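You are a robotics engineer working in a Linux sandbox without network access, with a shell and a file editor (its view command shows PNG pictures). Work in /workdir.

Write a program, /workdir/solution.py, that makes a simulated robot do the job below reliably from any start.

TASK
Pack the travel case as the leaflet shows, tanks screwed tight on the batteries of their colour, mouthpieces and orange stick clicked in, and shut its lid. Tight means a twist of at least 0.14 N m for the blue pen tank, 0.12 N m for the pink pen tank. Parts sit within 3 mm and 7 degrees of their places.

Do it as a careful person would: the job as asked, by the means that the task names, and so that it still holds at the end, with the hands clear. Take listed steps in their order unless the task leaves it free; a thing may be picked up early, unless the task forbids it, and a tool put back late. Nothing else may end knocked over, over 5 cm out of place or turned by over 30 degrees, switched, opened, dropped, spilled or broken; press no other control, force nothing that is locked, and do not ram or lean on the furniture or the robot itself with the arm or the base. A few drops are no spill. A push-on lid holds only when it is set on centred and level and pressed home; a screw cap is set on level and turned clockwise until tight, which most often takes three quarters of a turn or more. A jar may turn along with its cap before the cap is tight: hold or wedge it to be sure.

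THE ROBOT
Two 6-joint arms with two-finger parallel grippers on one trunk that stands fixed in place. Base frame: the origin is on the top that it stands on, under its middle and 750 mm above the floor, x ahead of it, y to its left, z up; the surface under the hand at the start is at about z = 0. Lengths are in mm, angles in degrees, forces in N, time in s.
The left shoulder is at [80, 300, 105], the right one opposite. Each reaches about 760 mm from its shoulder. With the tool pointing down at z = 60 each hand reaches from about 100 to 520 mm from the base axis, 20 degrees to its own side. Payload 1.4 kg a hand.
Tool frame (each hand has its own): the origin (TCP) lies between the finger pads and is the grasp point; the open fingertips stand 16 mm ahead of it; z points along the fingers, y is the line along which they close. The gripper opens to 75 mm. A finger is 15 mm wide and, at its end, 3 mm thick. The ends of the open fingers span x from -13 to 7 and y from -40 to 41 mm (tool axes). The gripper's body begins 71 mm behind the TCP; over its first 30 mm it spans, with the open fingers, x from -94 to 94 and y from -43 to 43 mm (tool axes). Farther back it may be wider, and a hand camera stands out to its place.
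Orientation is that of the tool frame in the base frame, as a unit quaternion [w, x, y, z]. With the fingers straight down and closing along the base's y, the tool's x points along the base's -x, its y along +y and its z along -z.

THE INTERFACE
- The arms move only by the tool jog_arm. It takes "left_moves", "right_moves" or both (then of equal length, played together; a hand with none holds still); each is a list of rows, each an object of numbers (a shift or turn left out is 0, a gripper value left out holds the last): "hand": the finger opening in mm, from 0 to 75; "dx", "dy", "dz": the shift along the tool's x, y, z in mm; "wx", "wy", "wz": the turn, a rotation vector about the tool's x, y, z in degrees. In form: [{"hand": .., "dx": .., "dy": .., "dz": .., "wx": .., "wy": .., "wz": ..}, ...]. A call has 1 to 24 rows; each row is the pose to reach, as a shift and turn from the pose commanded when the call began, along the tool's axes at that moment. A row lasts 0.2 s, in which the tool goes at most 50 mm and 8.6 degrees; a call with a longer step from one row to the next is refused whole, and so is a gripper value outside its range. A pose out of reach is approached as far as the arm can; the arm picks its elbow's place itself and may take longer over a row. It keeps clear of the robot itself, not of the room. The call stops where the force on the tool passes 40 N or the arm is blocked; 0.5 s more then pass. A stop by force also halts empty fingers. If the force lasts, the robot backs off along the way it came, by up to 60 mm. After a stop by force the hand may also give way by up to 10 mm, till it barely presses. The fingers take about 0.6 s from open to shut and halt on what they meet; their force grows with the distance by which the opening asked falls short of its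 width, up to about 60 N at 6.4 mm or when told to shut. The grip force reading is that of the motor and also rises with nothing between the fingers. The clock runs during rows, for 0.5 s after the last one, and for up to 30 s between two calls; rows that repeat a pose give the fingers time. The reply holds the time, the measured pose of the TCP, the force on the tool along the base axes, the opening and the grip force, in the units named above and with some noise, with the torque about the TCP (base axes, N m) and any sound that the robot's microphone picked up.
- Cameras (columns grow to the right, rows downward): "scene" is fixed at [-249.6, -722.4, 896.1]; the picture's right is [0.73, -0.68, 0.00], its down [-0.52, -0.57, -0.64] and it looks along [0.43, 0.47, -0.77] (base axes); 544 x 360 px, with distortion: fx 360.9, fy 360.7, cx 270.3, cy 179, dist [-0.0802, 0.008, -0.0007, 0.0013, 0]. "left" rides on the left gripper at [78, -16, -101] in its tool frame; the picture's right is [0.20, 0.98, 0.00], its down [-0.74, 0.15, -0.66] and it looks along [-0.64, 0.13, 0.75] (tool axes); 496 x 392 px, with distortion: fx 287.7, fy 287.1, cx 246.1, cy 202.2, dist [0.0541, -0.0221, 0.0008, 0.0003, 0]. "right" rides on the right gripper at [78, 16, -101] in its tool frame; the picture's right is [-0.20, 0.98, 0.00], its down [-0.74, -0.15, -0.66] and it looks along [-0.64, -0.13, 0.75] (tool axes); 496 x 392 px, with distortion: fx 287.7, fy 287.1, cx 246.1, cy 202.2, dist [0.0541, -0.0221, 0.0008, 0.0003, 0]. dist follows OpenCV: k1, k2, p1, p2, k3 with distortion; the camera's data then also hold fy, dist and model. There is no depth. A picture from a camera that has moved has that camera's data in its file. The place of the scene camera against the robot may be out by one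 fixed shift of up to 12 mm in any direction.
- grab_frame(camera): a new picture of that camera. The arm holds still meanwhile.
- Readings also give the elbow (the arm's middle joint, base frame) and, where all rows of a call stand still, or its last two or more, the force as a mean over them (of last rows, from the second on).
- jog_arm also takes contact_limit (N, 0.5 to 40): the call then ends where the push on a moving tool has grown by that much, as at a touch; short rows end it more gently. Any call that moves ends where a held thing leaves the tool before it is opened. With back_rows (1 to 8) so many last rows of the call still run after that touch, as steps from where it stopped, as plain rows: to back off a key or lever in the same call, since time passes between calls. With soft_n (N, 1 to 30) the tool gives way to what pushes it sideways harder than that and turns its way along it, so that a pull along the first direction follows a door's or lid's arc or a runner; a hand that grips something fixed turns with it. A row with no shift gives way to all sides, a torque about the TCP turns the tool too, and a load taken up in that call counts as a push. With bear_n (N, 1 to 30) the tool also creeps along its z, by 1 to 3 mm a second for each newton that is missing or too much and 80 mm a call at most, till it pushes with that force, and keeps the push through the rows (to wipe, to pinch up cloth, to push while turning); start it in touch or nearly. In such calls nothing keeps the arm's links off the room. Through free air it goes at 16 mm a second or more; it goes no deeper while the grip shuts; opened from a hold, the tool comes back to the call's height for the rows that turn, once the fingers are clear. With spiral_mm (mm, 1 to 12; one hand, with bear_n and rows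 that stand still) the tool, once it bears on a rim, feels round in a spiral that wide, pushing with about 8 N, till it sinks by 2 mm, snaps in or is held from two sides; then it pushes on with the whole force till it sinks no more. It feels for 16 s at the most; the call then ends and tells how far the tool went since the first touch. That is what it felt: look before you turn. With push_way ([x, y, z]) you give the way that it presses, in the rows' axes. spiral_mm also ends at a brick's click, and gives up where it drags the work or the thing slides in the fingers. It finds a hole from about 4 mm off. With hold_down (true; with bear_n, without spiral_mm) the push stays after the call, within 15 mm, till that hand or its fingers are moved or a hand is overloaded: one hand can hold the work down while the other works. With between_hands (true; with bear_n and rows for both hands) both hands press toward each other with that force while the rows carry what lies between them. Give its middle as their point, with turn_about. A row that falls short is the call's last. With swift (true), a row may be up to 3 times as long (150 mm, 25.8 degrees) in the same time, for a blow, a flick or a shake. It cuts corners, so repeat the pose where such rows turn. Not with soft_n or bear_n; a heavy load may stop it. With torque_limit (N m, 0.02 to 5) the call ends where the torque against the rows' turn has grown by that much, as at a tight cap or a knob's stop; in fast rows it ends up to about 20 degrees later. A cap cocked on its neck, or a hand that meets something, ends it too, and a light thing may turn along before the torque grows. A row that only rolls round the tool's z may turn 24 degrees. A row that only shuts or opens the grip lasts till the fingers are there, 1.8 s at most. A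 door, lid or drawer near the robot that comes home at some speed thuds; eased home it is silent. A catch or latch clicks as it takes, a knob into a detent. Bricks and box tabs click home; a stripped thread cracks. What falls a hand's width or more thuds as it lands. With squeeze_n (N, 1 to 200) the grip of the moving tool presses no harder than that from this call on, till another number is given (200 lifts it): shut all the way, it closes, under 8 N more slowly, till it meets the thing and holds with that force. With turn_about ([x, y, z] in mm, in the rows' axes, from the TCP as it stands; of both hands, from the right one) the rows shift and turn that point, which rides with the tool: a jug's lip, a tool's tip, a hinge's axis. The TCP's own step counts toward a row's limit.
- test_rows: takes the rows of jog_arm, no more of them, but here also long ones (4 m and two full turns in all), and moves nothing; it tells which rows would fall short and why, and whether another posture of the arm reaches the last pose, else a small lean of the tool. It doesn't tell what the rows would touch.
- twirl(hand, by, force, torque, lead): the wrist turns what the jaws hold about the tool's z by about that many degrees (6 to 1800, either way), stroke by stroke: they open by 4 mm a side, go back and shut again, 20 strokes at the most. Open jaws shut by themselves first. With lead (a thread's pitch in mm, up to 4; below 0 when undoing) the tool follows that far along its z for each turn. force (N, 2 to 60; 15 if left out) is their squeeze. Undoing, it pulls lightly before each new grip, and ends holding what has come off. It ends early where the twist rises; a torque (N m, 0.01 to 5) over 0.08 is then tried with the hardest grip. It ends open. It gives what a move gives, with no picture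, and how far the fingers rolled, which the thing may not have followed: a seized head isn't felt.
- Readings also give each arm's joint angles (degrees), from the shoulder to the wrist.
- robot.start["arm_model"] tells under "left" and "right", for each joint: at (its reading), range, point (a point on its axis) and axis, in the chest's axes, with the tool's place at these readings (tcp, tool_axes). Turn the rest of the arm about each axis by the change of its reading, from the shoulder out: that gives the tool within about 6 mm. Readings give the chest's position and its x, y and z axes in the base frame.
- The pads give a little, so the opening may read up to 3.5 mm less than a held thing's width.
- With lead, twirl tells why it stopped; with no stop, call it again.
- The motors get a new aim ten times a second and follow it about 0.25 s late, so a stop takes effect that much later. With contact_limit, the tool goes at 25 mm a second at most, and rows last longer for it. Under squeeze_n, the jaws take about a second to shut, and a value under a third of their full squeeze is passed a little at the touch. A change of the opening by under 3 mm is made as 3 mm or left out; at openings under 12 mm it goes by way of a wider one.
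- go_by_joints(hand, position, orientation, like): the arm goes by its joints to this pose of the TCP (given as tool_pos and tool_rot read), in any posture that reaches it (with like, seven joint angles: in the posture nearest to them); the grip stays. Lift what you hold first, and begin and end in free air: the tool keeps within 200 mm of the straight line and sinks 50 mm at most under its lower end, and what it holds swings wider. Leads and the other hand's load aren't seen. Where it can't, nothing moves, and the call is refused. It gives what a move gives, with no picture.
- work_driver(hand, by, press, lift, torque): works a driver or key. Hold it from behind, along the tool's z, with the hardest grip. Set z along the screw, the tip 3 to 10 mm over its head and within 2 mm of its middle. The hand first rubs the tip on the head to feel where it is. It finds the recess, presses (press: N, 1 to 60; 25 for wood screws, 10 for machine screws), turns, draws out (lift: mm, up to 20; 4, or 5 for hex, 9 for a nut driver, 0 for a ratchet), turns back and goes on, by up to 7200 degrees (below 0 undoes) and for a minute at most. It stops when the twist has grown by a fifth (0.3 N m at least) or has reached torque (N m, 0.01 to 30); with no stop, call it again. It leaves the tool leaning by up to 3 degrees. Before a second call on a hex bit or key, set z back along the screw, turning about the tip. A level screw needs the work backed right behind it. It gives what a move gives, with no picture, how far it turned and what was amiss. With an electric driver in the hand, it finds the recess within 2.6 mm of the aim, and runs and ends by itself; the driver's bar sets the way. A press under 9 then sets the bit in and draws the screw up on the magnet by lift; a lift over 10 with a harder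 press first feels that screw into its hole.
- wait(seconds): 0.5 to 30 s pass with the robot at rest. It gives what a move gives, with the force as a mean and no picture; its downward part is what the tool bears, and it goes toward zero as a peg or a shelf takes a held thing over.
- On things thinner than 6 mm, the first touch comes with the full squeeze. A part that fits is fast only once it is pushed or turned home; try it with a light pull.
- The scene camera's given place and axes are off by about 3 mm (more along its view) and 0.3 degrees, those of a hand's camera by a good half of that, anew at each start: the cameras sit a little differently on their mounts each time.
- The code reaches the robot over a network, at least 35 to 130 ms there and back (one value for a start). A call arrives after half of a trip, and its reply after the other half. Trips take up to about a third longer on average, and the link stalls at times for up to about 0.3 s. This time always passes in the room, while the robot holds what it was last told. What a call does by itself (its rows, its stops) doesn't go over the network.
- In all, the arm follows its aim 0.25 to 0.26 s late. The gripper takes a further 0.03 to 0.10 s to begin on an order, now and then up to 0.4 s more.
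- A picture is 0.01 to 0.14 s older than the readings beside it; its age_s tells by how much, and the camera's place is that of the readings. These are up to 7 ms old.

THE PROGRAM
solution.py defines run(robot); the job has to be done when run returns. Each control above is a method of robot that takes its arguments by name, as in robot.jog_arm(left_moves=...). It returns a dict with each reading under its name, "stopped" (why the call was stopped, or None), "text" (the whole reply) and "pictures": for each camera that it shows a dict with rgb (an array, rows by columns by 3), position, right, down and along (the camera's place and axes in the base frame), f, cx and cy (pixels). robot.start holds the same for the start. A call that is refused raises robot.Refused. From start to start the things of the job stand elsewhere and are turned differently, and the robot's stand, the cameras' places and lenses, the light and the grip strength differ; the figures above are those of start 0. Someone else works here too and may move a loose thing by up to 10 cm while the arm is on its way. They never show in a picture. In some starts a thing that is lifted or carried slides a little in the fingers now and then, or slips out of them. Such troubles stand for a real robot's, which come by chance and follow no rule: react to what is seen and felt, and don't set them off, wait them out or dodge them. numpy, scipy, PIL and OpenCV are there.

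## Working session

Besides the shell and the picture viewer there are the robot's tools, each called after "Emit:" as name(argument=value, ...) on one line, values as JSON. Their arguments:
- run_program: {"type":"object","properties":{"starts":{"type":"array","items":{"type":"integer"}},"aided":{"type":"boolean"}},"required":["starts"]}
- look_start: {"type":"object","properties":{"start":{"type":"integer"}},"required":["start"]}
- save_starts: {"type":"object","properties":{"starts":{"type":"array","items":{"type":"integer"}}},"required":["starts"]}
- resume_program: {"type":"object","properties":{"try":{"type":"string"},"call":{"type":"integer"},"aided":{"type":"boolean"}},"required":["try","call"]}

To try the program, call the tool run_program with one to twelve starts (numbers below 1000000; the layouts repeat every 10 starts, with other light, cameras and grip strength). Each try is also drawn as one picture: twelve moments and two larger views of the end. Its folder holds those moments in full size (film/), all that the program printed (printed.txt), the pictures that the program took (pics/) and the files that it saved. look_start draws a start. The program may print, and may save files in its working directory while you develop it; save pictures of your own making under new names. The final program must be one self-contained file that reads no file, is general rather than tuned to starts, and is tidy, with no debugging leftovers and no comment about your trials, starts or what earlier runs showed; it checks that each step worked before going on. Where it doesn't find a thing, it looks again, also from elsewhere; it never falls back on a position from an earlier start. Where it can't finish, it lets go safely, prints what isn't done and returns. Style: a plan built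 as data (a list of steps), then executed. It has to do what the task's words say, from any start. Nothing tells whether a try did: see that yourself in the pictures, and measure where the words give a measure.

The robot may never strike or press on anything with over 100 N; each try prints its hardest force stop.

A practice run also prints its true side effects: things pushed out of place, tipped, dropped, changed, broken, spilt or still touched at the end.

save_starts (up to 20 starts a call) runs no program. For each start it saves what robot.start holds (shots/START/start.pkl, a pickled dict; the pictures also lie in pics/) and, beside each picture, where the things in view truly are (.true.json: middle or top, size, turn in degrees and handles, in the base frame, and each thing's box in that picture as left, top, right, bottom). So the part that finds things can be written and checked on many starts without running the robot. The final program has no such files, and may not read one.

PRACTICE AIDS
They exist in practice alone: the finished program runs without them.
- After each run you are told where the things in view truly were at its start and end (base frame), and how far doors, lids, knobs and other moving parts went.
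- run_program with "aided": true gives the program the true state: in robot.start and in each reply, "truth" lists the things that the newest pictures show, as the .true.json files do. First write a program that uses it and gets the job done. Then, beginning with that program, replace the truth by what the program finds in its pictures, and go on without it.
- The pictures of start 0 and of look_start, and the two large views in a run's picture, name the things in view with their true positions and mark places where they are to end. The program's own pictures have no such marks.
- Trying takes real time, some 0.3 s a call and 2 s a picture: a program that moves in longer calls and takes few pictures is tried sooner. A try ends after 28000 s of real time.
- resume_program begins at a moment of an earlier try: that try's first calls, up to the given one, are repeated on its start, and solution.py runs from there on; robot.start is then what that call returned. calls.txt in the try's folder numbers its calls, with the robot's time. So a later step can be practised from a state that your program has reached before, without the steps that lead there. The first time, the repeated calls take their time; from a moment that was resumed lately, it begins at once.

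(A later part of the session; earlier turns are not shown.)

```bash
cd /workdir && sed -n 333,437p runs/044_start137/trace.txt | cut -c1-200; cat runs/044_start137/printed.txt
```

```text
526 ===== 15 pack the wall plug
528 sight pen parts holder 0.98 91 0.74 [232.94 -341.32 88.78]
528 part wall plug 0.88 122 [0.20 -0.48 0.01 -0.18 -0.37 -0.20]
530 sight pen parts holder 0.97 88 1.56 [232.97 -341.40 88.75]
530 part wall plug 0.78 96 [0.19 -0.27 0.00 -0.00 -0.52 0.02]
532 grip wall plug 9.10
533 sight pen parts holder 0.96 98 0.70 [232.93 -341.27 88.79]
535 slid? wall plug 0.64 56 0.77 81 [-1.07 14.43 0.20 1.27 -0.07 5.67]
535 slid!
535 load wall plug 0.77 81 [-1.07 14.43 0.20 1.27 -0.07 5.67] [-7.68 -1.64 89.27] [5.66 1.26 -57.01]
535 meet 132.60 18.38 41
537 load wall plug 0.75 79 [-0.06 -0.02 -0.30 0.87 0.19 -0.54] [-7.49 -2.79 88.96] [5.48 2.07 -57.00]
541 offered 0.54 59 [-3.81 -3.85 6.37 0.85 1.46 0.62]
543 offered 0.53 59 [-1.10 -0.12 3.83 1.06 0.72 0.79]
545 offered 0.64 66 [-0.64 0.71 3.81 1.62 1.39 0.92]
548 grip wall plug 29.40
553 slid? wall plug 0.58 56 0.88 88 [5.56 -3.86 0.44 -0.65 -3.46 0.36]
553 slid!
553 load wall plug 0.88 88 [5.56 -3.86 0.44 -0.65 -3.46 0.36] [-19.55 1.29 25.23] [52.50 -3.43 -22.69]
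555 sight case 0.84 140 1.85 [199.79 -65.49 87.34]
555 load wall plug 0.88 88 [0.30 0.10 -0.06 -0.35 0.31 0.41] [-19.17 1.35 25.27] [52.40 -3.20 -22.96]
557 sight case 0.71 125 2.03 [199.77 -65.49 87.36]
557 load wall plug 0.88 88 [0.68 -0.02 -0.24 -0.06 1.15 0.38] [-18.56 1.16 25.37] [52.06 -3.11 -23.74]
561 ready
564 dip -3.33
565 cornered [0.04 -0.84 0.17]
566 at [[0.39 0.62 10.63] [0.39 0.97 10.14]] [1.00 -1.60 5.20]
567 at [[0.23 0.67 10.53] [0.22 0.86 10.16]] [1.40 -2.30 7.80]
569 sight case 0.97 129 2.10 [199.78 -65.53 87.35]
569 load wall plug 0.94 92 [-0.01 0.17 0.20 -0.31 -0.25 0.91] [-19.64 1.23 25.33] [52.65 -2.72 -22.45]
569 at [[-3.43 -0.00 10.47] [-3.48 -0.49 7.79]] [-1.50 5.40 1.70]
571 sight case 0.76 136 2.15 [199.74 -65.54 87.37]
571 load wall plug 0.88 88 [0.57 0.00 -0.10 -0.04 1.00 0.80] [-18.72 1.04 25.46] [52.14 -2.72 -23.60]
578 ready
581 dip -3.52
582 cornered [-0.00 -0.95 0.05]
583 at [[-0.14 0.70 9.83] [-0.14 0.56 9.42]] [0.30 -1.20 3.90]
584 at [[-0.38 0.74 9.57] [-0.38 0.71 8.93]] [0.60 -0.90 6.00]
586 sight case 0.98 130 1.46 [199.74 -65.56 87.37]
586 load wall plug 0.95 93 [-0.35 0.19 -0.19 -0.12 -1.70 1.38] [-20.36 1.04 24.45] [53.22 -2.21 -21.11]
586 at [[-1.86 -0.20 11.49] [-1.98 -0.19 7.33]] [1.20 -2.20 6.30]
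588 sight case 0.75 134 2.45 [199.67 -65.57 87.39]
588 load wall plug 0.87 87 [0.49 0.09 0.02 -0.23 0.76 1.10] [-18.87 1.07 25.50] [52.26 -2.52 -23.37]
593 ready
596 dip -3.38
597 cornered [-0.12 -0.86 0.98]
598 at [[-0.06 0.81 9.70] [-0.06 1.07 9.01]] [0.60 0.30 3.40]
599 at [[0.23 -0.01 9.81] [0.22 0.20 8.70]] [-1.20 1.50 1.50]
601 sight case 0.96 128 1.55 [199.66 -65.59 87.40]
601 load wall plug 0.94 92 [-0.40 0.18 -0.30 -0.17 -2.03 1.69] [-20.51 0.93 24.22] [53.35 -1.93 -20.80]
601 at [[-1.38 -0.22 11.70] [-1.52 -0.08 7.06]] [-0.40 3.00 4.60]
603 sight case 0.79 138 2.66 [199.58 -65.60 87.42]
603 load wall plug 0.88 88 [0.55 0.11 0.12 -0.15 0.91 1.34] [-18.78 0.99 25.65] [52.20 -2.28 -23.51]
610 ready
613 dip -3.76
614 cornered [-0.58 -1.01 1.39]
615 at [[-0.46 0.77 9.57] [-0.46 0.91 9.37]] [1.20 -0.50 3.70]
616 at [[-0.39 0.79 9.33] [-0.39 0.97 8.93]] [0.80 -1.00 5.10]
618 sight case 0.98 131 1.20 [199.56 -65.61 87.43]
618 load wall plug 0.86 84 [0.29 0.18 0.29 -0.13 0.39 1.59] [-19.19 0.97 25.65] [52.42 -2.03 -23.05]
618 at [[-0.88 -0.29 9.71] [-0.88 -0.04 8.62]] [0.20 3.00 5.40]
620 sight case 0.75 133 2.05 [199.52 -65.60 87.44]
620 load wall plug 0.86 86 [0.55 0.10 -0.11 0.01 0.72 1.55] [-18.83 0.87 25.37] [52.29 -2.02 -23.35]
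627 ready
630 dip -0.81
631 cornered [-3.58 -2.32 1.56]
632 at [[-3.91 -1.14 11.33] [-3.93 -0.74 9.72]] [2.10 -1.80 4.80]
633 at [[-3.59 -0.86 11.02] [-3.60 -0.76 9.54]] [-1.60 5.50 0.70]
635 sight case 0.98 129 2.05 [199.53 -65.61 87.43]
635 load wall plug 0.90 90 [-0.33 0.32 -0.35 -0.11 -1.92 1.92] [-20.41 0.98 24.21] [53.32 -1.70 -20.91]
635 at [[-4.86 -2.46 13.03] [-5.02 -2.27 8.19]] [2.20 -3.40 3.60]
637 sight case 0.75 131 2.53 [199.47 -65.62 87.45]
637 load wall plug 0.85 85 [0.42 0.20 0.16 -0.00 0.61 1.67] [-18.99 0.93 25.59] [52.34 -1.91 -23.25]
644 ready
647 dip -3.46
648 cornered [-0.53 -1.40 0.89]
649 at [[-0.34 0.46 2.27] [-0.34 0.30 2.39]] [2.10 -2.40 1.80]
649 at [[-0.34 0.46 2.27] [-0.34 0.30 2.39]] [2.10 -2.40 1.80]
650 sight case 0.96 132 1.41 [199.45 -65.62 87.46]
650 load wall plug 1.00 61 [0.11 0.19 0.01 -0.13 -0.27 2.11] [-19.54 0.79 25.15] [52.70 -1.54 -22.43]
650 at [[-0.58 -0.27 2.39] [-0.58 -0.51 1.35]] [2.10 -2.40 1.80]
650 at [[-0.58 -0.27 2.39] [-0.58 -0.51 1.35]] [2.10 -2.40 1.80]
656 sight case 0.83 150 2.17 [199.46 -65.61 87.46]
656 placed wall plug 0.99 76 [-0.13 0.06 0.53 0.52 -0.67 0.40]
656 ===== 16 pack coil 1
656 lean coil 1 0.00
658 sight refill holder 0.79 213 1.65 [217.57 199.36 94.14]
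658 part coil 1 0.65 28 [-0.05 -0.09 0.00 0.12 -0.02 0.00]
660 sight refill holder 0.77 185 2.98 [217.42 199.18 94.10]
660 part coil 1 0.65 32 [0.12 0.18 -0.01 -0.11 0.00 -0.00]
663 grip coil 1 9.60
664 sight refill holder 0.81 195 1.14 [217.17 199.07 94.09]
666 load coil 1 0.79 27 [-0.44 -0.00 -0.36 0.12 -0.79 -0.00] [-0.95 -0.05 31.30] [0.73 0.12 -57.30]
668 sight case 0.83 183 1.23 [199.53 -65.49 87.46]
668 load coil 1 0.83 30 [-0.55 0.08 -0.43 -0.02 -0.25 -0.01] [-0.85 0.08 31.24] [0.19 -0.02 -57.30]
670 sight case 0.47 91 1.43 [199.51 -65.47 87.46]
676 ready
677 sunk [-0.72 -0.00 -5.05] [1.30 -0.60 0.60]
677 sunk [-0.72 -0.00 -5.05] [1.30 -0.60 0.60]
678 sunk [-0.76 -0.06 -10.56] [0.30 -1.90 1.00]
678 sunk [-0.76 -0.06 -10.56] [0.30 -1.90 1.00]
684 wide case 0.86 176 1.54
684 sight case 0.86 176 1.54 [201.57 -63.88 87.61]
684 placed coil 1 0.81 35 [0.17 0.10 -0.01 -0.56 0.72 0.00]
684 ===== 17 pack coil 2
The case is packed and shut.
```

```bash
cd /workdir && cat src/j_hands.py
```

```text
# ---------------------------------------------------------------- taking and setting parts

FINGERTIP, HOVER, TILT = 16.3, 12.0, 9.0
ALL_ROUND = range(0, 360, 10)
LOST = "lost"

# How a part is taken: tool poses in its frame, its width between the pads, the squeeze, how far it is lifted out,
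# and what speaks against this grip where there are several.
Grip = namedtuple("Grip", "poses width force lift cost", defaults=[0])
# A hole: what it is in, where its mouth is on that, its depth, the yaws at which its part goes in, how many degrees the
# part is then turned, and with how many newtons at the most it is pushed till it clicks.
Hole = namedtuple("Hole", "base entry depth yaws turn click", defaults=[ALL_ROUND, 0, 0])
# Where a part lies in the case; where along it and how far past its axis it is held; its width there; from how far above
# its seat it is let go; and, for a square part, the corner of its pocket that has the least x and y.
Bed = namedtuple("Bed", "seat station past width drop corner")


def rings(*sizes):
    """The middle of a plane and, for each (radius, count), a ring of points round it."""
    return [(0.0, 0.0)] + [(r * math.cos(a), r * math.sin(a)) for r, count in sizes for a in np.arange(count) * 2 * np.pi / count]


def from_above(height, yaws=ALL_ROUND, lean=0.0):
    """Tool poses in a standing part's frame, with the fingertips down to that height on it."""
    return [shift(z=height) @ spin(Z, yaw) @ spin(Y, 180 - lean) @ shift(z=-FINGERTIP) for yaw in yaws]


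def leaning_grips(height, width, force, lift, leans, turns=(ALL_ROUND,)):
    """Grips from above, one for each lean of the hand (the first is liked best) and each set of yaws."""
    return [Grip(from_above(height, yaws, lean), width, force, lift, abs(lean - leans[0]) / 2) for lean in leans for yaws in turns]


def from_the_side(station, past, yaws=ALL_ROUND, way=1, lean=0.0):
    """Tool poses in a part's frame, across its axis and with the fingertips so far past it; x runs that way along it."""
    return [shift(z=station) @ spin(Z, yaw) @ spin(Y, -90 * way) @ shift(z=past) @ spin(Y, -lean) @ shift(z=-FINGERTIP) for yaw in yaws]


def for_laying(bed, lean, way=1):
    """Tool poses in a part's frame with which it can be laid on its bed."""
    return from_the_side(bed.station - way * lean / 6, bed.past, (90, 270) if bed.corner else ALL_ROUND, way, lean)


def raised(T, mm):
    return shift(z=mm) @ T


def tipped(corner, tilt):
    """A turn about a corner that raises what lies toward +x and +y of it."""
    return frame(corner) @ spin(X, tilt) @ spin(Y, -tilt) @ inv(frame(corner))


def between_pads(local, shape):
    """A part's pose in the tool's frame, once the pads have squared it up between them."""
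    axis = local[:3, 2]
    if isinstance(shape, Round):
        face = unit(Y - axis[1] * axis)
    else:
        face = max((sign * local[:3, k] for k in (0, 1) for sign in (-1, 1)), key=lambda v: v[1])
    pivot = local[:3, 3] + axis * ((10 * Z - local[:3, 3]) @ axis)
    return frame(pivot * vec(1, 0, 1), turn(np.degrees(np.cross(face, Y)))) @ frame(-pivot) @ local


def trusted(fit):
    return fit.share > 0.55 and fit.count > 10


def seated(fit):
    return np.linalg.norm(fit.miss[:3]) < 2.8 and np.linalg.norm(fit.miss[3:]) < 6


class Hands(Cell):
    def body_of(self, thing):
        while isinstance(thing.parent, Thing):
            thing = thing.parent
        return thing

    def root_of(self, thing):
        """The part that a thing is fitted to and that stands by itself, or the thing."""
        while isinstance(thing.parent, Thing) and thing.parent.parent is not None:
            thing = thing.parent
        return thing

    def ends_of(self, part):
        """The two ends of a part with all that is fitted to it, in its frame."""
        return np.outer((0, max(T[2, 3] + thing.shape.length for thing, T in self.world.family(part))), Z)

    # ------------------------------------------------------------ seeing parts

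    def see_part(self, view, part):
        """Note how a part stands or lies in its place."""
        part = self.root_of(part)
        if part.seat[2, 2] < 0.5:
            play, leans = (0.2, 0.4, 1.5, 1, 0.3, 0.5), rings()
        elif part.shape.length > 60:
            play, leans = (0.4, 0.4, 0.1, 2, 2, 0.5), rings((2, 6), (4, 10), (6.2, 12), (8.5, 16))
        else:
            play, leans = (0.4, 0.4, 0.1, 0.8, 0.8, 0.5), rings()
        fit = self.world.fit_part(view, part, part.seat, part.seat @ shift(z=8), play, [(0, 0, 0, a, b, 0) for a, b in leans])
        trace("part", part.name, fit.share, fit.count, fit.miss)
        if trusted(fit):
            part.local, part.untouched = fit.local, False

    def see_load(self, view, part):
        """Note how a part sits between the fingers; that it has slid is believed once it is plain or has been seen twice."""
        fit, hunch, part.hunch = self.world.fit_held(view, part), part.hunch, None
        if fit.share < 0.72:
            slid = self.world.fit_slid(view, part)
            trace("slid?", part.name, fit.share, fit.count, slid.share, slid.count, slid.miss)
            if slid.share > 0.7 and slid.count > 1.15 * fit.count + 4:
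                ends = self.ends_of(part)
                again = hunch is not None and np.abs(apply(hunch, ends) - apply(slid.local, ends)).max() < 2
                if not again and slid.count < fit.count + 25:
                    part.hunch = slid.local
                    return
                trace("slid!")
                part.seat, fit = slid.local, slid
        trace("load", part.name, fit.share, fit.count, fit.miss, fit.local[:3, 3], fit.local[:3, 2] * 57.3)
        if trusted(fit):
            part.local = between_pads(fit.local, part.shape) if isinstance(part.shape, Block) else fit.local

    def spot(self, arm, part, rolls):
        """Fit a part at its seat, from one place after another till it is seen to be there; gives the last good fit, or None.

        The black plug is tried at its seat only: any higher, the rim of its dark pocket would pass for its outline.
        """
        world, body, found = self.world, self.body_of(part), None
        pivot = frame(apply(part.seat, self.ends_of(part).mean(0)))
        play, tries = (1, 0.6, 3, 2, 2, 0.7), [(0, 0, z, 0, a, 0) for z, a in ((0, 0), (3, 0), (6, 0), (4, -4), (4, 4))]
        if part.shape is CAR_PLUG:
            play, tries = (1, 0.6, 0.6, 0.5, 0.7, 0.7), tries[:1]
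        for roll in rolls:
            view = self.see(arm, body) if roll is None else self.overlook(arm, world.pose(part.parent) @ pivot, (25, 25), 190, 20, roll)
            if roll is None or self.sight(view, body):
                fit = world.fit_part(view, part, part.seat, pivot, play, tries)
                trace("placed", part.name, fit.share, fit.count, fit.miss)
                if trusted(fit):
                    found = fit
                    if seated(fit):
                        break
        return found

    def check_place(self, arm, part):
        """See that a part that was let go has come to rest in its place."""
        fit = self.spot(arm, part, (None, 40, -40))
        if fit is None or not seated(fit):
            if fit is not None:
                part.put(part.parent, fit.local)
            raise Trouble(f"the {part.name} isn't in its place")

    # ------------------------------------------------------------ one hand

    def close_on(self, arm, part, width, force):
        """Shut the fingers on a part, and see by their opening that they have it."""
        got = arm.grip(0, force)
        trace("grip", part.name, got)
        if got < 3 and isinstance(part.parent, Thing):
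            part.put(LOST, self.world.pose(part))
        if not -3 < got - width < 5:
            raise Trouble(f"the {arm.hand} hand missed the {part.name}")

    def attach(self, part, arm):
        part.put(arm.hand, between_pads(inv(arm.pose) @ self.world.pose(part), part.shape))

    def way_to_take(self, arm, part, grip, later=lambda hold: []):
        """The pose for gripping and one above it; later gives, for a way to hold the part, poses that must be in reach too."""
        here = self.world.pose(part)
        ways = [(0.02 * abs(arm.roll(here @ G)) - hover, [here @ G, raised(here @ G, max(hover, grip.lift))] + later(G))
                for G in grip.poses for hover in (28, 18)]
        return arm.best(ways, grip.width + 18, [thing for thing, _ in self.world.family(part)], checked=2)

    def take(self, arm, part, grip, later=lambda hold: []):
        """Get a part into a hand, unless it is there."""
        world, other = self.world, self.arms[OTHER[arm.hand]]
        if part.parent == LOST:
            raise Trouble(f"the {part.name} has fallen")
        if part.parent is world.patch and abs(grip.poses[0][2, 2]) > 0.8:
            self.pick_up(other, part, grip)
        if part.parent == other.hand:
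            self.hand_over(other, arm, part, grip)
        if part.parent == arm.hand:
            return
        self.park(other)
        poses, _ = self.way_to_take(arm, part, grip, later)
        if poses is None:
            raise Trouble(f"no room to take the {part.name}")
        body, hold = self.body_of(part), inv(world.pose(part)) @ poses[0]
        arm.travel(poses[1], grip.width + 18)
        self.see_part(self.see(arm, body), part)
        arm.slide(world.pose(part) @ hold, 8)
        self.see_part(self.see(arm, body), part)
        arm.settle(world.pose(part) @ hold, across=0.6)
        self.close_on(arm, part, grip.width, grip.force)
        if body is not world.patch:
            world.belief.doubt(body, 0.3, 0.2)
            self.see(arm, body)
        self.attach(part, arm)
        world.belief.doubt(body, 0.3, 0.2)
        arm.slide(raised(arm.pose, grip.lift), 5)
        self.see_load(arm.look(), part)

    def way_into(self, arm, hold, width, hole):
        """Poses above a hole and on the way down into it, for a part that the tool has at hold."""
        def goal(gap, yaw):
            return mouth @ shift(z=gap) @ spin(Z, yaw) @ hold

        mouth = self.world.pose(hole.base) @ hole.entry
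        ways = [(0.02 * abs(arm.roll(goal(0, yaw - hole.turn / 2))),
                 [goal(HOVER, yaw)] + [goal(-0.6 * hole.depth, yaw - a) for a in range(0, hole.turn + 1, 30)] + [goal(-hole.depth, yaw)])
                for yaw in hole.yaws]
        return arm.best(ways, width + 7, [hole.base] if hole.base.parent else [], loaded=False, checked=-1)

    def fetch(self, arm, part, grips, hole):
        """Take a part by the grip that leaves the most room, both where it stands and at the hole, and set it in there."""
        def merit(grip):
            return self.way_to_take(arm, part, grip)[1] + self.way_into(arm, grip.poses[0], grip.width, hole)[1] - grip.cost

        grip = max(grips, key=merit) if isinstance(part.parent, Thing) else grips[0]
        trace("lean", part.name, math.degrees(math.asin(-grip.poses[0][2, 0])))
        self.take(arm, part, grip)
        self.insert(arm, part, hole)

    def insert(self, arm, part, hole):
        """Bring a held part's lower end into a hole, feeling round for it where it isn't met at once."""
        base, entry, depth, click = hole.base, hole.entry, hole.depth, hole.click
        world, body, root, heard = self.world, self.body_of(base), self.root_of(base), len(self.world.sounds)

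        def goal(gap, yaw, aside=(0, 0)):
            return world.pose(base) @ entry @ shift(*aside, gap) @ spin(Z, yaw) @ inv(part.local)

        def sunk():
            p = (inv(world.pose(base) @ entry) @ world.pose(part))[:3, 3]
            trace("sunk", p, world.force[arm.hand])
            return -p[2]

        def look():
            view = self.see(arm, body)
            if base is not body:
                self.see_part(view, base)
            return view

        def clicks(aside):
            arm.slide(goal(-2, yaw, aside), 2, free=False)
            upright = world.pose(body) @ root.seat @ inv(world.pose(root)) @ goal(0, yaw)
            for _ in range(click // 2 + 4):
                deep, force = sunk(), world.force[arm.hand][2]
                inside = deep - force / 10 > 1.5
                if "snap" in " ".join(world.sounds[heard:]) or deep - force / 5 > depth + 1 or force > (click if inside else 11):
                    break
                arm.bear(upright if inside else goal(0, yaw, aside), 2.5)
            arm.ease()
            return "snap" in " ".join(world.sounds[heard:])

        def sinks(aside):
            arm.slide(goal(-min(depth, 4) - 1.5, yaw, aside), 2, free=False)
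            for _ in range(2):
                if 2 < sunk() < depth - 2:
                    arm.slide(raised(arm.pose, sunk() - depth - 1), 3, free=False)
            return sunk() > max(depth / 2, depth - 3)

        poses, _ = self.way_into(arm, inv(part.local), arm.opening + 1, hole)
        if poses is None:
            raise Trouble(f"no room to set the {part.name}")
        yaw = yaw_of(inv(world.pose(base) @ entry) @ poses[0] @ part.local)
        arm.travel(goal(HOVER, yaw))
        self.see_load(look(), part)
        if part.hunch is not None:
            arm.slide(goal(HOVER, yaw, (8, 8)))
            self.see_load(look(), part)
        for attempt, aside in enumerate(2 * rings() + 2 * rings((0.7, 5)) + rings((1.4, 7))):
            arm.slide(goal(3, yaw, aside), 6, free=attempt == 0)
            if attempt % 3 == 2:
                self.see_load(look(), part)
            elif attempt < 2 or click:
                look()
            arm.settle(goal(2.5, yaw, aside), part.local[:3, 3], across=0.45)
            trace("ready")
            if clicks(aside) if click else sinks(aside):
                return
        raise Trouble(f"the {part.name} doesn't go in")

    def let_go(self, arm, part, parent, local, wider=10, rise=25):
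        arm.ease()
        arm.grip(arm.opening + wider)
        part.put(parent, local)
        arm.slide(raised(arm.pose, rise), 8)

    def lean_for(self, arm, bed):
        """How a hand has to lean along a part to lay it on its bed."""
        ways, case = [], self.world.pose(self.things["case"])
        for lean in (0, 8, 16, 24, -10):
            T = min((bed.seat @ G for G in for_laying(bed, lean)), key=lambda T: T[2, 2])
            dipped = tipped(bed.corner, TILT) @ T if bed.corner else T
            ways.append((abs(lean - 4) / 8, [case @ raised(T, 45), case @ raised(dipped, 20), case @ raised(dipped, 6), case @ T]))
        poses, _ = arm.best(ways, 30, loaded=False, checked=2)
        if poses is None:
            raise Trouble(f"the {arm.hand} hand can't reach into the case")
        return round(-math.degrees(math.asin((case @ bed.seat)[:3, 2] @ poses[0][:3, 2])))

    def lay(self, arm, part, bed):
        """Lower a part that is held level onto its bed, turned about itself to suit the hand.

        A square part goes in by a corner, which is first dipped in and slid into the pocket's.
        """
        world, case, ends, drop = self.world, self.things["case"], self.ends_of(part), bed.drop
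        seat = min((bed.seat @ spin(Z, a) for a in range(0, 360, 180 if bed.corner else 2)), key=lambda T: (T @ inv(part.local))[2, 2])
        clear = FOAM_TOP + part.shape.thickness / 2 - seat[2, 3]

        def goal(gap, aside=(0, 0), tilt=0):
            return world.pose(case) @ shift(*aside, gap) @ tipped(bed.corner or 0 * Z, tilt) @ seat @ inv(part.local)

        def heights():
            off = apply(inv(world.pose(case)) @ world.pose(part), ends) - apply(seat, ends)
            trace("at", off, world.force[arm.hand])
            return off[:, 2]

        tilt, shove = (TILT, 3.2) if bed.corner else (0, 0)
        arm.travel(goal(clear + 22))
        self.see_load(self.see(arm, case), part)
        for aside in np.array([(0, 0), (0, 0), (1, 0), (-1, 0), (0, 1), (0, -1), (2, 0), (-2, 0)]):
            arm.slide(goal(clear + 4, aside + shove, tilt), 6)
            self.see_load(self.see(arm, case), part)
            arm.settle(goal(clear + 2, aside + shove, tilt), across=0.5)
            trace("ready")
            dip = clear - 4
            if bed.corner:
                arm.slide(goal(clear - 7, aside + shove, tilt), 2, free=False)
                arm.ease()
                dip = (arm.pose - goal(0, aside + shove, tilt))[2, 3]
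                trace("dip", dip - clear)
                arm.slide(goal(dip, aside - shove, tilt), 2, free=False)
                trace("cornered", apply(inv(world.pose(case)), arm.pose[:3, 3]) - apply(inv(world.pose(case)), goal(dip, (0, 0), tilt)[:3, 3]))
            arm.follow([goal(dip + f * (drop - 1.5 - dip), aside - shove * (1 - 0.8 * f), tilt * max(1 - 1.5 * f, 0))
                        for f in np.linspace(0, 1, 8)], free=False)
            for _ in range(2):
                if heights().mean() > drop + 1.5:
                    arm.bear(goal(drop, aside), 2.5)
            self.see_load(self.see(arm, case), part)
            if heights().mean() < drop + 2.5 and heights().max() < drop + 4.5:
                self.let_go(arm, part, case, seat, 8)
                return
        raise Trouble(f"the {part.name} doesn't go into its pocket")

    # ------------------------------------------------------------ two hands

    def meeting(self, giver, taker, part, holds, rolls, spare):
        """Where to hold a part out, and which of the taker's holds suits.

        One hand has the part by its end, at one of the wrist's rolls and with room to roll on; the other comes from the side.
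        """
        world, own = self.world, inv(part.local)
        endwise, sidewise = (giver, taker) if abs(own[2, 2]) > 0.8 else (taker, giver)
        pairs = [{giver: own, taker: hold} for hold in holds]
        clear = {arm: world.clearance(arm.hand, 50, partner=False) for arm in (giver, taker)}
        s, ranked = SIDE[endwise.hand], []
        for x, y, z, pitch, roll in itertools.product((260, 300, 340), (-40, 0, 40), (250, 290, 330), (45, 60), rolls):
            T = pointing((x, s * y, z), -50 * s, pitch, roll) @ shift(z=-60)
            joints = {endwise: [endwise.joints(T @ spin(Z, more)) for more in spare]}
            if min(map(joint_room, joints[endwise])) < 5:
                continue
            pair = max(pairs, key=lambda pair: joint_room(inverse(sidewise.hand, T @ inv(pair[endwise]) @ pair[sidewise])))
            at = T @ inv(pair[endwise])
            joints[sidewise] = [sidewise.joints(at @ pair[sidewise])]
            joints[taker].append(taker.joints(at @ pair[taker] @ shift(z=-45)))
            room = min(map(joint_room, joints[giver] + joints[taker]))
            if room > 5:
                gap = min(clear[arm](np.array(joints[arm])).min() for arm in joints)
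                held = world.balls(giver.hand, np.array(joints[giver]), 26, loaded=False)
                between = min(apart(*world.balls(taker.hand, q, 50), *held).min() for q in joints[taker])
                ranked.append((min(room, 15) + min(gap, 40) + 2 * min(between, 25), gap, between, at @ own, pair[taker]))
        _, gap, between, T, hold = max(ranked, key=lambda entry: entry[0], default=(0, 0, 0, None, None))
        trace("meet", gap, between, len(ranked))
        if gap < 20 or between < 6:
            raise Trouble("no room for the hands to meet")
        return T, hold

    def meet(self, giver, taker, part, grip, rolls, spare=(0,)):
        """Hold a part out and close the other hand on it."""
        world = self.world
        self.park(taker)
        T, hold = self.meeting(giver, taker, part, grip.poses, rolls, spare)
        giver.travel(T)
        self.see_load(giver.look(), part)
        taker.travel(world.pose(part) @ hold @ shift(z=-45), 50)
        for back in (45, 25, 0):
            taker.settle(world.pose(part) @ hold @ shift(z=-back), across=2, along=2)
            fit = world.fit_offered(taker.look(), part)
            trace("offered", fit.share, fit.count, fit.miss)
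            if fit.share < 0.4:
                raise Trouble(f"the {part.name} isn't seen in the {giver.hand} hand")
            fit.take()
        taker.settle(world.pose(part) @ hold, across=0.7, along=0.7)
        self.close_on(taker, part, grip.width, grip.force)
        self.attach(part, taker)

    def hand_over(self, giver, taker, part, grip):
        self.meet(giver, taker, part, grip, range(-90, 91, 15 if isinstance(part.shape, Block) else 60))
        self.withdraw(giver)
        self.see_load(taker.look(), part)

    def withdraw(self, arm):
        """Open a hand, draw it back along its fingers and take it out of the way."""
        arm.grip(min(arm.opening + 20, 75))
        arm.slide(arm.pose @ shift(z=-50))
        self.park(arm)

    # ------------------------------------------------------------ after trouble

    def get_clear(self):
        """Note what has fallen, and bring both hands out from among the things, an empty one first."""
        for arm in self.arms.values():
            arm.ease()
            if arm.load and arm.opening < 3:
                arm.load.put(LOST, arm.pose)
        for part in self.things.values():
            if part.parent is self.world.patch:
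                part.put(LOST, self.world.pose(part))
        for arm in sorted(self.arms.values(), key=lambda arm: arm.load is not None):
            if arm.load is None:
                arm.grip(min(arm.opening + 14, 75))
            if self.world.clearance(arm.hand, arm.opening)(arm.q)[0] < 15:
                ways = [raised(arm.pose, mm) if arm.load else arm.pose @ shift(z=-mm) for mm in (45, 30, 15)]
                arm.slide(next((T for T in ways if joint_room(arm.joints(T)) > 0), arm.pose), 6)
            self.park(arm)

    def look_for(self, part):
        """Look for a part that has left the fingers: where it was taken from, then under where it was lost, then farther off."""
        lost_at = part.local
        part.put(*part.home)
        arm = self.nearest(self.world.pose(part)[:3, 3])
        fit = self.spot(arm, part, (0, 40, -40))
        self.park(arm)
        if fit is None or fit.share < 0.65 or fit.count < 25:
            part.put(LOST, lost_at)
            under = lost_at[:3, 3] * vec(1, 1, 0)
            farther = sorted((vec(x, y, 0) for x in (150, 290) for y in range(-500, 501, 200)), key=lambda p: np.linalg.norm(p - under))
            for p in [under] + farther[:6]:
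                if self.find_near(part, p):
                    break

    def find_near(self, part, p):
        """Look for a lost part round a place, and make sure of it from two sides; tells whether it lies there."""
        world, arm, lost_at = self.world, self.nearest(p), part.local
        guess = world.fit_fallen(self.overlook(arm, frame(p), (90, 90), 270, 35, lowest=150), part, p)
        trace("fallen?", part.name, p, guess.share, guess.count, guess.count and guess.place)
        found = guess.share > 0.62
        if found:
            world.belief.put(world.patch, guess.place, 3, 4)
        for roll in (50, -50):
            if found:
                view = self.overlook(arm, world.pose(world.patch), (30, 30), 180, 25, roll)
                part.put(world.patch, guess.local)
                fit = world.fit_body(view, world.patch)
                part.put(LOST, lost_at)
                trace("sure?", fit.share, fit.count, fit.surprise)
                found = fit.share > 0.66 and fit.count > 25 and fit.surprise < 6
                if found:
                    fit.take()
        self.park(arm)
        if found:
            part.put(world.patch, guess.local)
        return found

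    def across(self, part, station, way, leans):
        """The grip from above on a lying part, at a station along it."""
        world = self.world
        room = part.local[2, 3] - world.top_at(*world.pose(part)[:2, 3]) - 2
        holds = [min(from_the_side(station, min(room - abs(lean) / 8, 5.5), range(0, 360, 90), way, lean),
                     key=lambda G: (part.local @ G)[2, 2]) for lean in leans]
        bits = [apply(T, solid.corners) for thing, T in world.family(part) for solid in thing.shape.solids]
        held = np.vstack([bit for bit in bits if bit[:, 2].min() - 4 < station < bit[:, 2].max() + 4])
        return Grip(holds, np.ptp(held @ holds[0][:3, 1]), 40, 30)

    def pick_up(self, arm, part, then):
        """Take a lying part so that its top stays free for the grip then; if need be, it is first laid down more handily."""
        def wanted():
            return self.across(part, min(apply(then.poses[0], FINGERTIP * Z)[2] - 11.5, 0.62 * part.shape.length), 1, (0, -15, -25))

        def hindrance(P):
            q = arm.joints(raised(P @ hold, 12))
            return 0 if q is None else -3 * min(joint_room(q), 15) - 8 * min(clearance(q)[0], 12)

        if self.way_to_take(arm, part, wanted())[0] is None:
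            grips = [self.across(part, share * self.ends_of(part)[1, 2], way, (0, -15, 15, -25, 25, 35))
                     for share in (0.4, 0.25, 0.8) for way in (1, -1)]
            helper, grip = max(itertools.product(self.arms.values(), grips), key=lambda way: self.way_to_take(way[0], part, way[1])[1])
            hold, clearance = wanted().poses[0], self.world.clearance(arm.hand, wanted().width + 18, [part], False, False)
            self.take(helper, part, grip)
            self.put_down(helper, hindrance)
            if not self.find_near(part, part.local[:3, 3] * vec(1, 1, 0)):
                raise Trouble(f"the {part.name} has rolled away")
        self.take(arm, part, wanted())

    def put_down(self, arm, cost=lambda _: 0):
        """Set what a hand holds on the bare table beside one of the bodies, where its pose costs least."""
        world, part, ways = self.world, arm.load, []
        x, _, z = part.local[:3, 2]
        level = spin(Y, math.degrees(math.atan(z / x)) if abs(z) < 0.8 else 0)
        corners = [apply(T, solid.corners) for thing, T in world.family(arm.hand) for solid in thing.shape.solids]
        height = apply(level, np.vstack(corners + [(-8, 0, FINGERTIP), (6, 0, FINGERTIP)]))[:, 2].max() + 0.5
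        for body, a, b, roll in itertools.product(world.bodies, (-1, -0.5, 0, 0.5, 1), (-1, 1), range(-120, 121, 20)):
            p = apply(world.pose(body), (a * body.shape.ground[0], b * (body.shape.ground[1] + 45), height))
            T = pointing(p, arm.heading(p), 0, roll) @ level
            if p[0] > 140 and not any(world.top_at(*end[:2]) for end in apply(T @ part.local, self.ends_of(part))):
                ways.append((arm.distance(p) / 100 + cost(T @ part.local), [raised(T, 20), raised(T, 45), T]))
        poses, _ = arm.best(ways, arm.opening + 10, least=8, checked=2)
        if poses is None:
            raise Trouble(f"no room to put the {part.name} down")
        arm.travel(poses[1])
        arm.slide(poses[2], 3, free=False)
        self.let_go(arm, part, LOST, poses[2], rise=45)
        self.park(arm)
```

```bash
cd /workdir && cp -r src src_v44 && python3 final.py && wc solution.py && grep -n "trace\|print(\|open(\|pickle\|truth\|#" solution.py | cut -c1-190
```

```text
undefined set() lines 2269 longest 140
  2269  14394 113869 solution.py
10:# ---------------------------------------------------------------- geometry
90:# ---------------------------------------------------------------- arm model
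163:# ---------------------------------------------------------------- pictures and edge fitting
332:# ---------------------------------------------------------------- shapes
470:# ---------------------------------------------------------------- the hand as its own camera sees it
502:# ---------------------------------------------------------------- the things of the job
504:# The way each colour leans from grey, in the logarithms of red, green and blue.
508:# How the colour changes from a part to what lies behind it.
663:# ---------------------------------------------------------------- finding a body anywhere in a picture
723:# ---------------------------------------------------------------- where the hands and the bodies truly are
806:# ---------------------------------------------------------------- the world as the program knows it
916:    # ------------------------------------------------------------ seeing
1054:    # ------------------------------------------------------------ keeping clear
1131:# ---------------------------------------------------------------- moving an arm
1313:# ---------------------------------------------------------------- finding the case and the holders
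1479:# ---------------------------------------------------------------- taking and setting parts
1485:# How a part is taken: tool poses in its frame, its width between the pads, the squeeze, how far it is lifted out,
1486:# and what speaks against this grip where there are several.
1488:# A hole: what it is in, where its mouth is on that, its depth, the yaws at which its part goes in, how many degrees the
1489:# part is then turned, and with how many newtons at the most it is pushed till it clicks.
1491:# Where a part lies in the case; where along it and how far past its axis it is held; its width there; from how far above
1492:# its seat it is let go; and, for a square part, the corner of its pocket that has the least x and y.
1565:    # ------------------------------------------------------------ seeing parts
1623:    # ------------------------------------------------------------ one hand
1808:    # ------------------------------------------------------------ two hands
1869:    # ------------------------------------------------------------ after trouble
1975:# ---------------------------------------------------------------- the steps of the job
2224:                print(f"Trouble while trying to {step.words}: {trouble}.")
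2234:            print(f"Trouble while letting go: {trouble}.")
2237:# ---------------------------------------------------------------- the plan
2267:            print("Not done: " + "; ".join(left.words for left in steps[k:]) + ".")
2269:    print("The case is packed and shut.")
```

```bash
cd /workdir && cat final.py dry.sh; sed -n 1,330p solution.py
```

```text
"""Build the final solution.py from src (no trace lines) and lint it."""
import ast,glob,re,sys,collections
text=''.join(open(p).read() for p in sorted(glob.glob('src/[a-w]_*.py')))
tree=ast.parse(text); lines=text.split('\n'); drop=set()
for n in ast.walk(tree):
    if isinstance(n,ast.Expr) and isinstance(n.value,ast.Call) and getattr(n.value.func,'id','')=='trace': drop|=set(range(n.lineno-1,n.end_lineno))
text='\n'.join(l for i,l in enumerate(lines) if i not in drop); tree=ast.parse(text); assert 'trace' not in text
loads=collections.Counter(n.id for n in ast.walk(tree) if isinstance(n,ast.Name) and isinstance(n.ctx,ast.Load))
attrs=collections.Counter(n.attr for n in ast.walk(tree) if isinstance(n,ast.Attribute) and isinstance(n.ctx,ast.Load))
for n in ast.walk(tree):
    if isinstance(n,(ast.FunctionDef,ast.ClassDef)) and not n.name.startswith('__') and n.name!='run' and not loads[n.name] and not attrs[n.name]: print('unused def',n.name)
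    if isinstance(n,ast.Attribute) and isinstance(n.ctx,ast.Store) and not attrs[n.attr]: print('unused attr',n.attr)
    if isinstance(n,ast.FunctionDef):
        L={m.id for m in ast.walk(n) if isinstance(m,ast.Name) and isinstance(m.ctx,ast.Load)}
        S={m.id for m in ast.walk(n) if isinstance(m,ast.Name) and isinstance(m.ctx,ast.Store)}|{a.arg for a in n.args.args}
        if S-L-{'_','self'}: print('unused in',n.name,S-L-{'_','self'})
for n in tree.body:
    names=[m.id for m in ast.walk(n) if isinstance(m,ast.Name) and isinstance(m.ctx,ast.Store)] if isinstance(n,ast.Assign) else [(a.asname or a.name) for a in n.names] if isinstance(n,(ast.Import,ast.ImportFrom)) else []
    for a in names:
        if not loads[a]: print('unused global',a)
import builtins
defined={n.name for n in ast.walk(tree) if isinstance(n,(ast.FunctionDef,ast.ClassDef))}|{n.id for n in ast.walk(tree) if isinstance(n,ast.Name) and isinstance(n.ctx,ast.Store)}|{a.arg for n in ast.walk(tree) if isinstance(n,ast.arguments) for a in n.args+n.kwonlyargs+[x for x in (n.vararg,n.kwarg) if x]}|{(a.asname or a.name) for n in ast.walk(tree) if isinstance(n,(ast.Import,ast.ImportFrom)) for a in n.names}|{n.name for n in ast.walk(tree) if isinstance(n,ast.ExceptHandler)}|set(dir(builtins))
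print('undefined',set(loads)-defined,'lines',text.count('\n'),'longest',max(map(len,text.split('\n'))))
open(sys.argv[1] if len(sys.argv)>1 else 'solution.py','w').write(text)
#!/bin/bash
# dry.sh pattern starts... : dry runs in scratch folders
p=$1; shift
for i in "$@"; do (mkdir -p /tmp/f$i; cd /tmp/f$i; ln -sf /workdir/{solution.py,truth.pkl,shots} .; python3 /workdir/fake.py $i; grep "$p" trace.txt) > /tmp/f$i.out 2>&1 & 
[ $(jobs -r | wc -l) -ge 2 ] && wait -n; done; wait; for i in "$@"; do cat /tmp/f$i.out | cut -c1-250 | tr '\n' ';'; echo; done
import itertools
import math
from collections import namedtuple

import cv2
import numpy as np
from scipy.spatial import ConvexHull
from scipy.spatial.transform import Rotation

# ---------------------------------------------------------------- geometry

X, Y, Z = np.eye(3)


def vec(*a):
    return np.array(a, float)


def unit(v):
    return np.asarray(v, float) / np.linalg.norm(v)


def turn(w):
    """Rotation matrix of a rotation vector in degrees."""
    return cv2.Rodrigues(np.radians(np.asarray(w, float)))[0]


def turn_of(R):
    """Rotation vector, in degrees, of a rotation matrix."""
    return np.degrees(Rotation.from_matrix(R).as_rotvec())


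def frame(p=(0, 0, 0), R=None):
    T = np.eye(4)
    T[:3, 3] = p
    if R is not None:
        T[:3, :3] = R
    return T


def spin(axis, deg):
    """Turn about X, Y or Z; one for each angle, if there are many."""
    k, a = int(np.argmax(axis)), np.radians(deg)
    i, j = (k + 1) % 3, (k + 2) % 3
    T = np.zeros(np.shape(a) + (4, 4))
    T[..., k, k] = T[..., 3, 3] = 1
    T[..., i, i] = T[..., j, j] = np.cos(a)
    T[..., j, i], T[..., i, j] = np.sin(a), -np.sin(a)
    return T


def shift(x=0.0, y=0.0, z=0.0):
    return frame((x, y, z))


def inv(T):
    return frame(-T[:3, :3].T @ T[:3, 3], T[:3, :3].T)


def apply(T, pts):
    pts = np.asarray(pts, float)
    return pts @ np.swapaxes(T[..., :3, :3], -1, -2) + (T[..., None, :3, 3] if T.ndim > 2 else T[:3, 3])


def twist(v):
    return frame(v[:3], turn(v[3:6]))


def twist_of(T):
    return np.r_[T[:3, 3], turn_of(T[:3, :3])]


def blend(A, B, f):
    return A @ twist(twist_of(inv(A) @ B) * f)


def wrap(deg):
    return (deg + 180.0) % 360.0 - 180.0


def yaw_of(T):
    return math.degrees(math.atan2(T[1, 0], T[0, 0]))


def pointing(p, yaw=0.0, pitch=0.0, roll=0.0):
    """Tool pose: fingers down, leaned forward by pitch, headed by yaw, rolled about themselves."""
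    return frame(p) @ spin(Z, yaw) @ spin(Y, 180 - pitch) @ spin(Z, roll)


# ---------------------------------------------------------------- arm model

SIDE = {"left": 1.0, "right": -1.0}
OTHER = {"left": "right", "right": "left"}
JOINT_REACH = vec(5, 6, 6, 4, 3, 2)
JOINT_LOW = vec(-148, -88, 2, -88, 2, -118)
JOINT_HIGH = vec(173, 118, 175, 88, 178, 118)
UPPER_ARM, FOREARM, WRIST = 264.0, (-60.0, 245.0), 74.0
HAND = vec(44.0, 0.0, 166.0)
MOUNT = {hand: shift(77.7, -16.1 * s, -100.7) @ spin(Z, 168.3 * s) @ spin(Y, 41.03) @ spin(Z, -90) for hand, s in SIDE.items()}
LINK_WEIGHTS = ((1, 13, (0, 0, 132)), (2, 10, (-50, 0, 120)), (3, 4.5, (-20, 0, 60)), (4, 4, (0, 0, 10)), (5, 7, (0, 0, 70)))


def links(hand, q):
    """Frames of the six links and, last, of the tool."""
    s, q = SIDE[hand], np.transpose(q)
    steps = [shift(60, 300 * s, 105) @ spin(Z, -s * q[0]),
             shift(20) @ spin(Y, q[1]),
             shift(z=UPPER_ARM) @ spin(Y, q[2]),
             shift(FOREARM[0], 0, FOREARM[1]) @ spin(Y, q[3]),
             shift(z=WRIST) @ spin(X, -s * (q[4] - 90)),
             spin(Z, -s * q[5]),
             frame(HAND)]
    out = [steps[0]]
    for step in steps[1:]:
        out.append(out[-1] @ step)
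    return out


def forward(hand, q):
    return links(hand, q)[-1]


def weight_torques(hand, q):
    """What the arm's own weight asks of each joint, roughly, in N m."""
    s, L = SIDE[hand], links(hand, q)
    axes = [-s * L[0][..., :3, 2], L[1][..., :3, 1], L[2][..., :3, 1], L[3][..., :3, 1], -s * L[4][..., :3, 0], -s * L[5][..., :3, 2]]
    torques = np.zeros(np.shape(q))
    for k, weight, centre in LINK_WEIGHTS:
        at = (L[k] @ np.r_[centre, 1])[..., :3]
        for j in range(1, k + 1):
            arm = at - L[j][..., :3, 3]
            torques[..., j] += weight * (axes[j][..., 1] * arm[..., 0] - axes[j][..., 0] * arm[..., 1]) / 1000
    return torques


def inverse(hand, T):
    """Joint angles for a tool pose, or None if it is too far; the joints' ranges aren't applied."""
    s = SIDE[hand]
    w = apply(T, -HAND) - vec(60, 300 * s, 105)
    heading = math.degrees(math.atan2(w[1], w[0]))
    R = turn(-Z * heading) @ T[:3, :3]
    lean = math.degrees(math.atan2(R[0, 2], R[2, 2]))
    lean = (lean + 45) % 360 - 45
    side = math.degrees(math.asin(np.clip(-R[1, 2], -1, 1)))
    roll = math.degrees(math.atan2(R[1, 0], R[1, 1]))
    r = math.hypot(w[0], w[1]) - 20 - WRIST * math.sin(math.radians(lean))
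    h = w[2] - WRIST * math.cos(math.radians(lean))
    fore = math.hypot(*FOREARM)
    c = (r * r + h * h - UPPER_ARM ** 2 - fore ** 2) / (2 * UPPER_ARM * fore)
    if abs(c) > 1:
        return None
    bend = math.acos(c)
    q2 = math.degrees(math.atan2(r, h) - math.atan2(fore * math.sin(bend), UPPER_ARM + fore * math.cos(bend)))
    q3 = math.degrees(bend - math.atan2(*FOREARM))
    return vec(-s * heading, q2, q3, lean - q2 - q3, 90 - s * side, -s * roll)


def joint_room(q):
    """Degrees left to the nearest joint stop."""
    return -999.0 if q is None else float(min((q - JOINT_LOW).min(), (JOINT_HIGH - q).min()))


# ---------------------------------------------------------------- pictures and edge fitting

class Picture:
    """One picture with its lens, and the camera's pose as the robot reads it."""

    def __init__(self, data):
        self.rgb = np.asarray(data["rgb"], np.float32)
        self.height, self.width = self.rgb.shape[:2]
        self.f = vec(data["f"], data.get("fy", data["f"]))
        self.c = vec(data["cx"], data["cy"])
        self.dist = np.asarray(data.get("dist", np.zeros(5)), float)
        axes = np.array([data["right"], data["down"], data["along"]], float).T
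        self.pose = frame(data["position"], Rotation.from_matrix(axes).as_matrix())
        self.smooth = cv2.GaussianBlur(self.rgb, (0, 0), 0.6)

    def pixels(self, pts):
        """Pixels of points in the camera's frame."""
        depth = np.maximum(pts[..., 2], 1.0)
        x, y = np.clip(pts[..., 0] / depth, -1.4, 1.4), np.clip(pts[..., 1] / depth, -1.4, 1.4)
        k1, k2, p1, p2, k3 = self.dist
        r2 = np.minimum(x * x + y * y, 1.6)
        k = 1 + r2 * (k1 + r2 * (k2 + r2 * k3))
        return np.stack([x * k + 2 * p1 * x * y + p2 * (r2 + 2 * x * x),
                         y * k + p1 * (r2 + 2 * y * y) + 2 * p2 * x * y], -1) * self.f + self.c

    def sample(self, uv, image=None):
        flat = uv.reshape(-1, 2).astype(np.float32)
        pad = -len(flat) % 1000
        flat = np.vstack([flat, np.zeros((pad, 2), np.float32)]).reshape(-1, 1000, 2)
        image = self.smooth if image is None else image
        out = cv2.remap(image, flat, None, cv2.INTER_LINEAR, borderMode=cv2.BORDER_REPLICATE)
        return out.reshape(-1, *image.shape[2:])[:uv.size // 2].reshape(uv.shape[:-1] + image.shape[2:])

    def frames(self, pts):
        """Which points of the camera's frame lie inside the picture."""
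        uv = self.pixels(pts)
        return (pts[..., 2] > 20) & (uv > 3).all(-1) & (uv[..., 0] < self.width - 4) & (uv[..., 1] < self.height - 4)

    def dark(self):
        grey = self.smooth.mean(2)
        return grey < 0.45 * np.percentile(grey, 95)

    def silhouette(self, bodies):
        """A mask of convex bodies, each given by points in the camera's frame."""
        mask = np.zeros((self.height, self.width), np.float32)
        for pts in bodies:
            cv2.fillConvexPoly(mask, cv2.convexHull(np.rint(self.pixels(pts)).astype(np.int32)), 1)
        return mask


def edges(points, along, outward, change, slack=0.0):
    """Edge samples as rows: point, direction, the way out of the shape, the colour's change on that way, slack in pixels."""
    points = np.atleast_2d(points)
    return np.hstack([points] + [np.broadcast_to(a, points.shape) for a in (along, outward, change)] + [0 * points[:, :1] + slack])


def straight_edge(a, b, outward, change, step=2.5, trim=1.0, slack=0.0):
    a, b = np.asarray(a, float), np.asarray(b, float)
    length = np.linalg.norm(b - a)
    s = np.linspace(trim, length - trim, max(2, round(length / step)))
    return edges(a + np.outer(s, (b - a) / length), (b - a) / length, outward, change, slack)


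def round_edge(centre, radius, change, count=24):
    a = np.arange(count) * 2 * np.pi / count
    out = np.c_[np.cos(a), np.sin(a), 0 * a]
    return edges(np.asarray(centre) + radius * out, np.cross(Z, out), out, change)


def moved(T, E):
    R = T[:3, :3].T
    return np.hstack([apply(T, E[:, :3]), E[:, 3:6] @ R, E[:, 6:9] @ R, E[:, 9:]])


def edge_normals(pic, E):
    """Pixels of edge samples in the camera's frame, and their outward normals in the picture."""
    uv = pic.pixels(E[:, :3])
    t = pic.pixels(E[:, :3] + 0.1 * E[:, 3:6]) - uv
    n = np.c_[-t[:, 1], t[:, 0]] / (np.linalg.norm(t, axis=1, keepdims=True) + 1e-12)
    side = np.sum((pic.pixels(E[:, :3] + 0.1 * E[:, 6:9]) - uv) * n, 1)
    return uv, n * np.where(side < 0, -1.0, 1.0)[:, None]


def edge_response(pic, uv, n, change, reach):
    """For each sample, how well the picture shows its change of colour at each half pixel along the normal."""
    s = np.arange(-reach - 1, reach + 1.01, 0.5)
    across, along = uv[:, None] + n[:, None] * s[None, :, None], n[:, None, ::-1] * vec(1, -1)
    colours = sum(pic.sample(across + k * along) for k in (-1.2, 0, 1.2)) / 3
    step = colours[:, 4:] - colours[:, :-4]
    size = np.linalg.norm(change, axis=1)
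    known = size > 0
    way = change / np.maximum(size, 1e-9)[:, None]
    slope = np.where(known[:, None], np.einsum("nkc,nc->nk", step, way), np.linalg.norm(step, axis=2))
    light = np.maximum(colours[:, 4:], colours[:, :-4]).max(2) + 15
    return s[2:-2], slope, slope / light


def find_edges(pic, E, reach, least=0.04):
    """The picture's edge points that match edge samples given in the camera's frame."""
    uv, n = edge_normals(pic, E)
    s, slope, contrast = edge_response(pic, uv, n, E[:, 9:12], reach)
    peak = (slope[:, 1:-1] >= slope[:, :-2]) & (slope[:, 1:-1] > slope[:, 2:]) & (contrast[:, 1:-1] > least)
    merit = peak * np.sqrt(np.clip(contrast[:, 1:-1], 0, 0.5)) * np.exp(-0.5 * (s[1:-1] / (0.7 * reach)) ** 2)
    k, rows = merit.argmax(1) + 1, np.arange(len(E))
    a, b, c = slope[rows, k - 1], slope[rows, k], slope[rows, k + 1]
    found = merit.max(1) > 0
    offset = s[k] + 0.25 * np.clip((a - c) / np.minimum(a - 2 * b + c, -1e-6), -1, 1)
    return uv + n * offset[:, None], n, found * np.clip(contrast[rows, k] / 0.25, 0, 1)


class Fit:
    """A body's pose in the camera's frame, what the picture tells of it (in the body's axes), and the share of edges met."""

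    def __init__(self, pose, info, share, count):
        self.pose, self.info, self.share, self.count = pose, info, share, count


def fit_pose(pic, outline, start, prior_info, prior=None, reaches=(8, 5, 3, 2, 2)):
    """Move a body from start till its outline(pose) lies on the picture's edges, held near prior by prior_info."""
    pose, prior = start, start if prior is None else prior
    info, share, count = np.zeros((6, 6)), 0.0, 0
    nudges = [twist(0.01 * e) for e in np.eye(6)]
    for reach in reaches:
        E = outline(pose)
        if len(E) < 6:
            return Fit(pose, np.zeros((6, 6)), 0.0, 0)
        target, n, weight = find_edges(pic, moved(pose, E), reach)
        for scale in (0.5 * reach, 0.35 * reach, 0.25 * reach):
            uv = pic.pixels(apply(pose, E[:, :3]))
            J = np.array([np.sum((pic.pixels(apply(pose @ D, E[:, :3])) - uv) * n, 1) / 0.01 for D in nudges]).T
            miss = np.sum((target - uv) * n, 1)
            w = weight / (1 + (miss / (scale + 2 * E[:, 12])) ** 2) ** 2 / (EDGE_NOISE + E[:, 12] / 2) ** 2
            info = J.T @ (J * w[:, None])
            pull = prior_info @ twist_of(inv(prior) @ pose)
            pose = pose @ twist(np.linalg.solve(info + prior_info, J.T @ (w * miss) - pull))
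        met = (weight > 0) & (np.abs(miss) < 0.8 + E[:, 12])
        share, count = float(met.mean()), int(met.sum())
    return Fit(pose, info, share, count)


def sweep(pic, hidden, E, pose, mm, deg, count=3):
    """Poses, up to so far from pose in its own plane, at which the picture best bears the edges out."""
    E = E[::1 + len(E) // 250]
    _, n = edge_normals(pic, moved(pose, E))
    step = max(2.5 * np.median(apply(pose, E[:, :3])[:, 2]) / pic.f[0], mm / 14)
    grid = np.arange(-mm, mm + step / 2, step)
    moves = np.array([(x, y, yaw) for yaw in np.linspace(-deg, deg, 1 + 2 * round(deg / 2.5)) for x in grid for y in grid])
    poses = spin(Z, moves[:, 2])
    poses[:, :2, 3] = moves[:, :2]
    uv = pic.pixels(apply(pose @ poses, E[:, :3]))
    soft = cv2.GaussianBlur(pic.rgb, (0, 0), 1.2)
    inner, outer = pic.sample(uv - 2 * n, soft), pic.sample(uv + 2 * n, soft)
    size = np.linalg.norm(E[:, 9:12], axis=1)
    slope = np.where(size > 0, np.sum((outer - inner) * E[:, 9:12], 2) / np.maximum(size, 1e-9), np.linalg.norm(outer - inner, axis=2))
    support = np.clip(slope / (np.maximum(inner, outer).max(2) + 15) / 0.15, 0, 1) * (pic.sample(uv, hidden) < 0.5)
    score, found = support.mean(1), []
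    for _ in range(count):
        found.append(pose @ poses[score.argmax()])
        score[np.abs(moves[:, :2] - moves[score.argmax(), :2]).max(1) < 2.5 * step] = 0
    return found


def loose(*sigmas):
    return np.diag(1.0 / np.square(np.asarray(sigmas, float)))


EDGE_NOISE = 0.7
```

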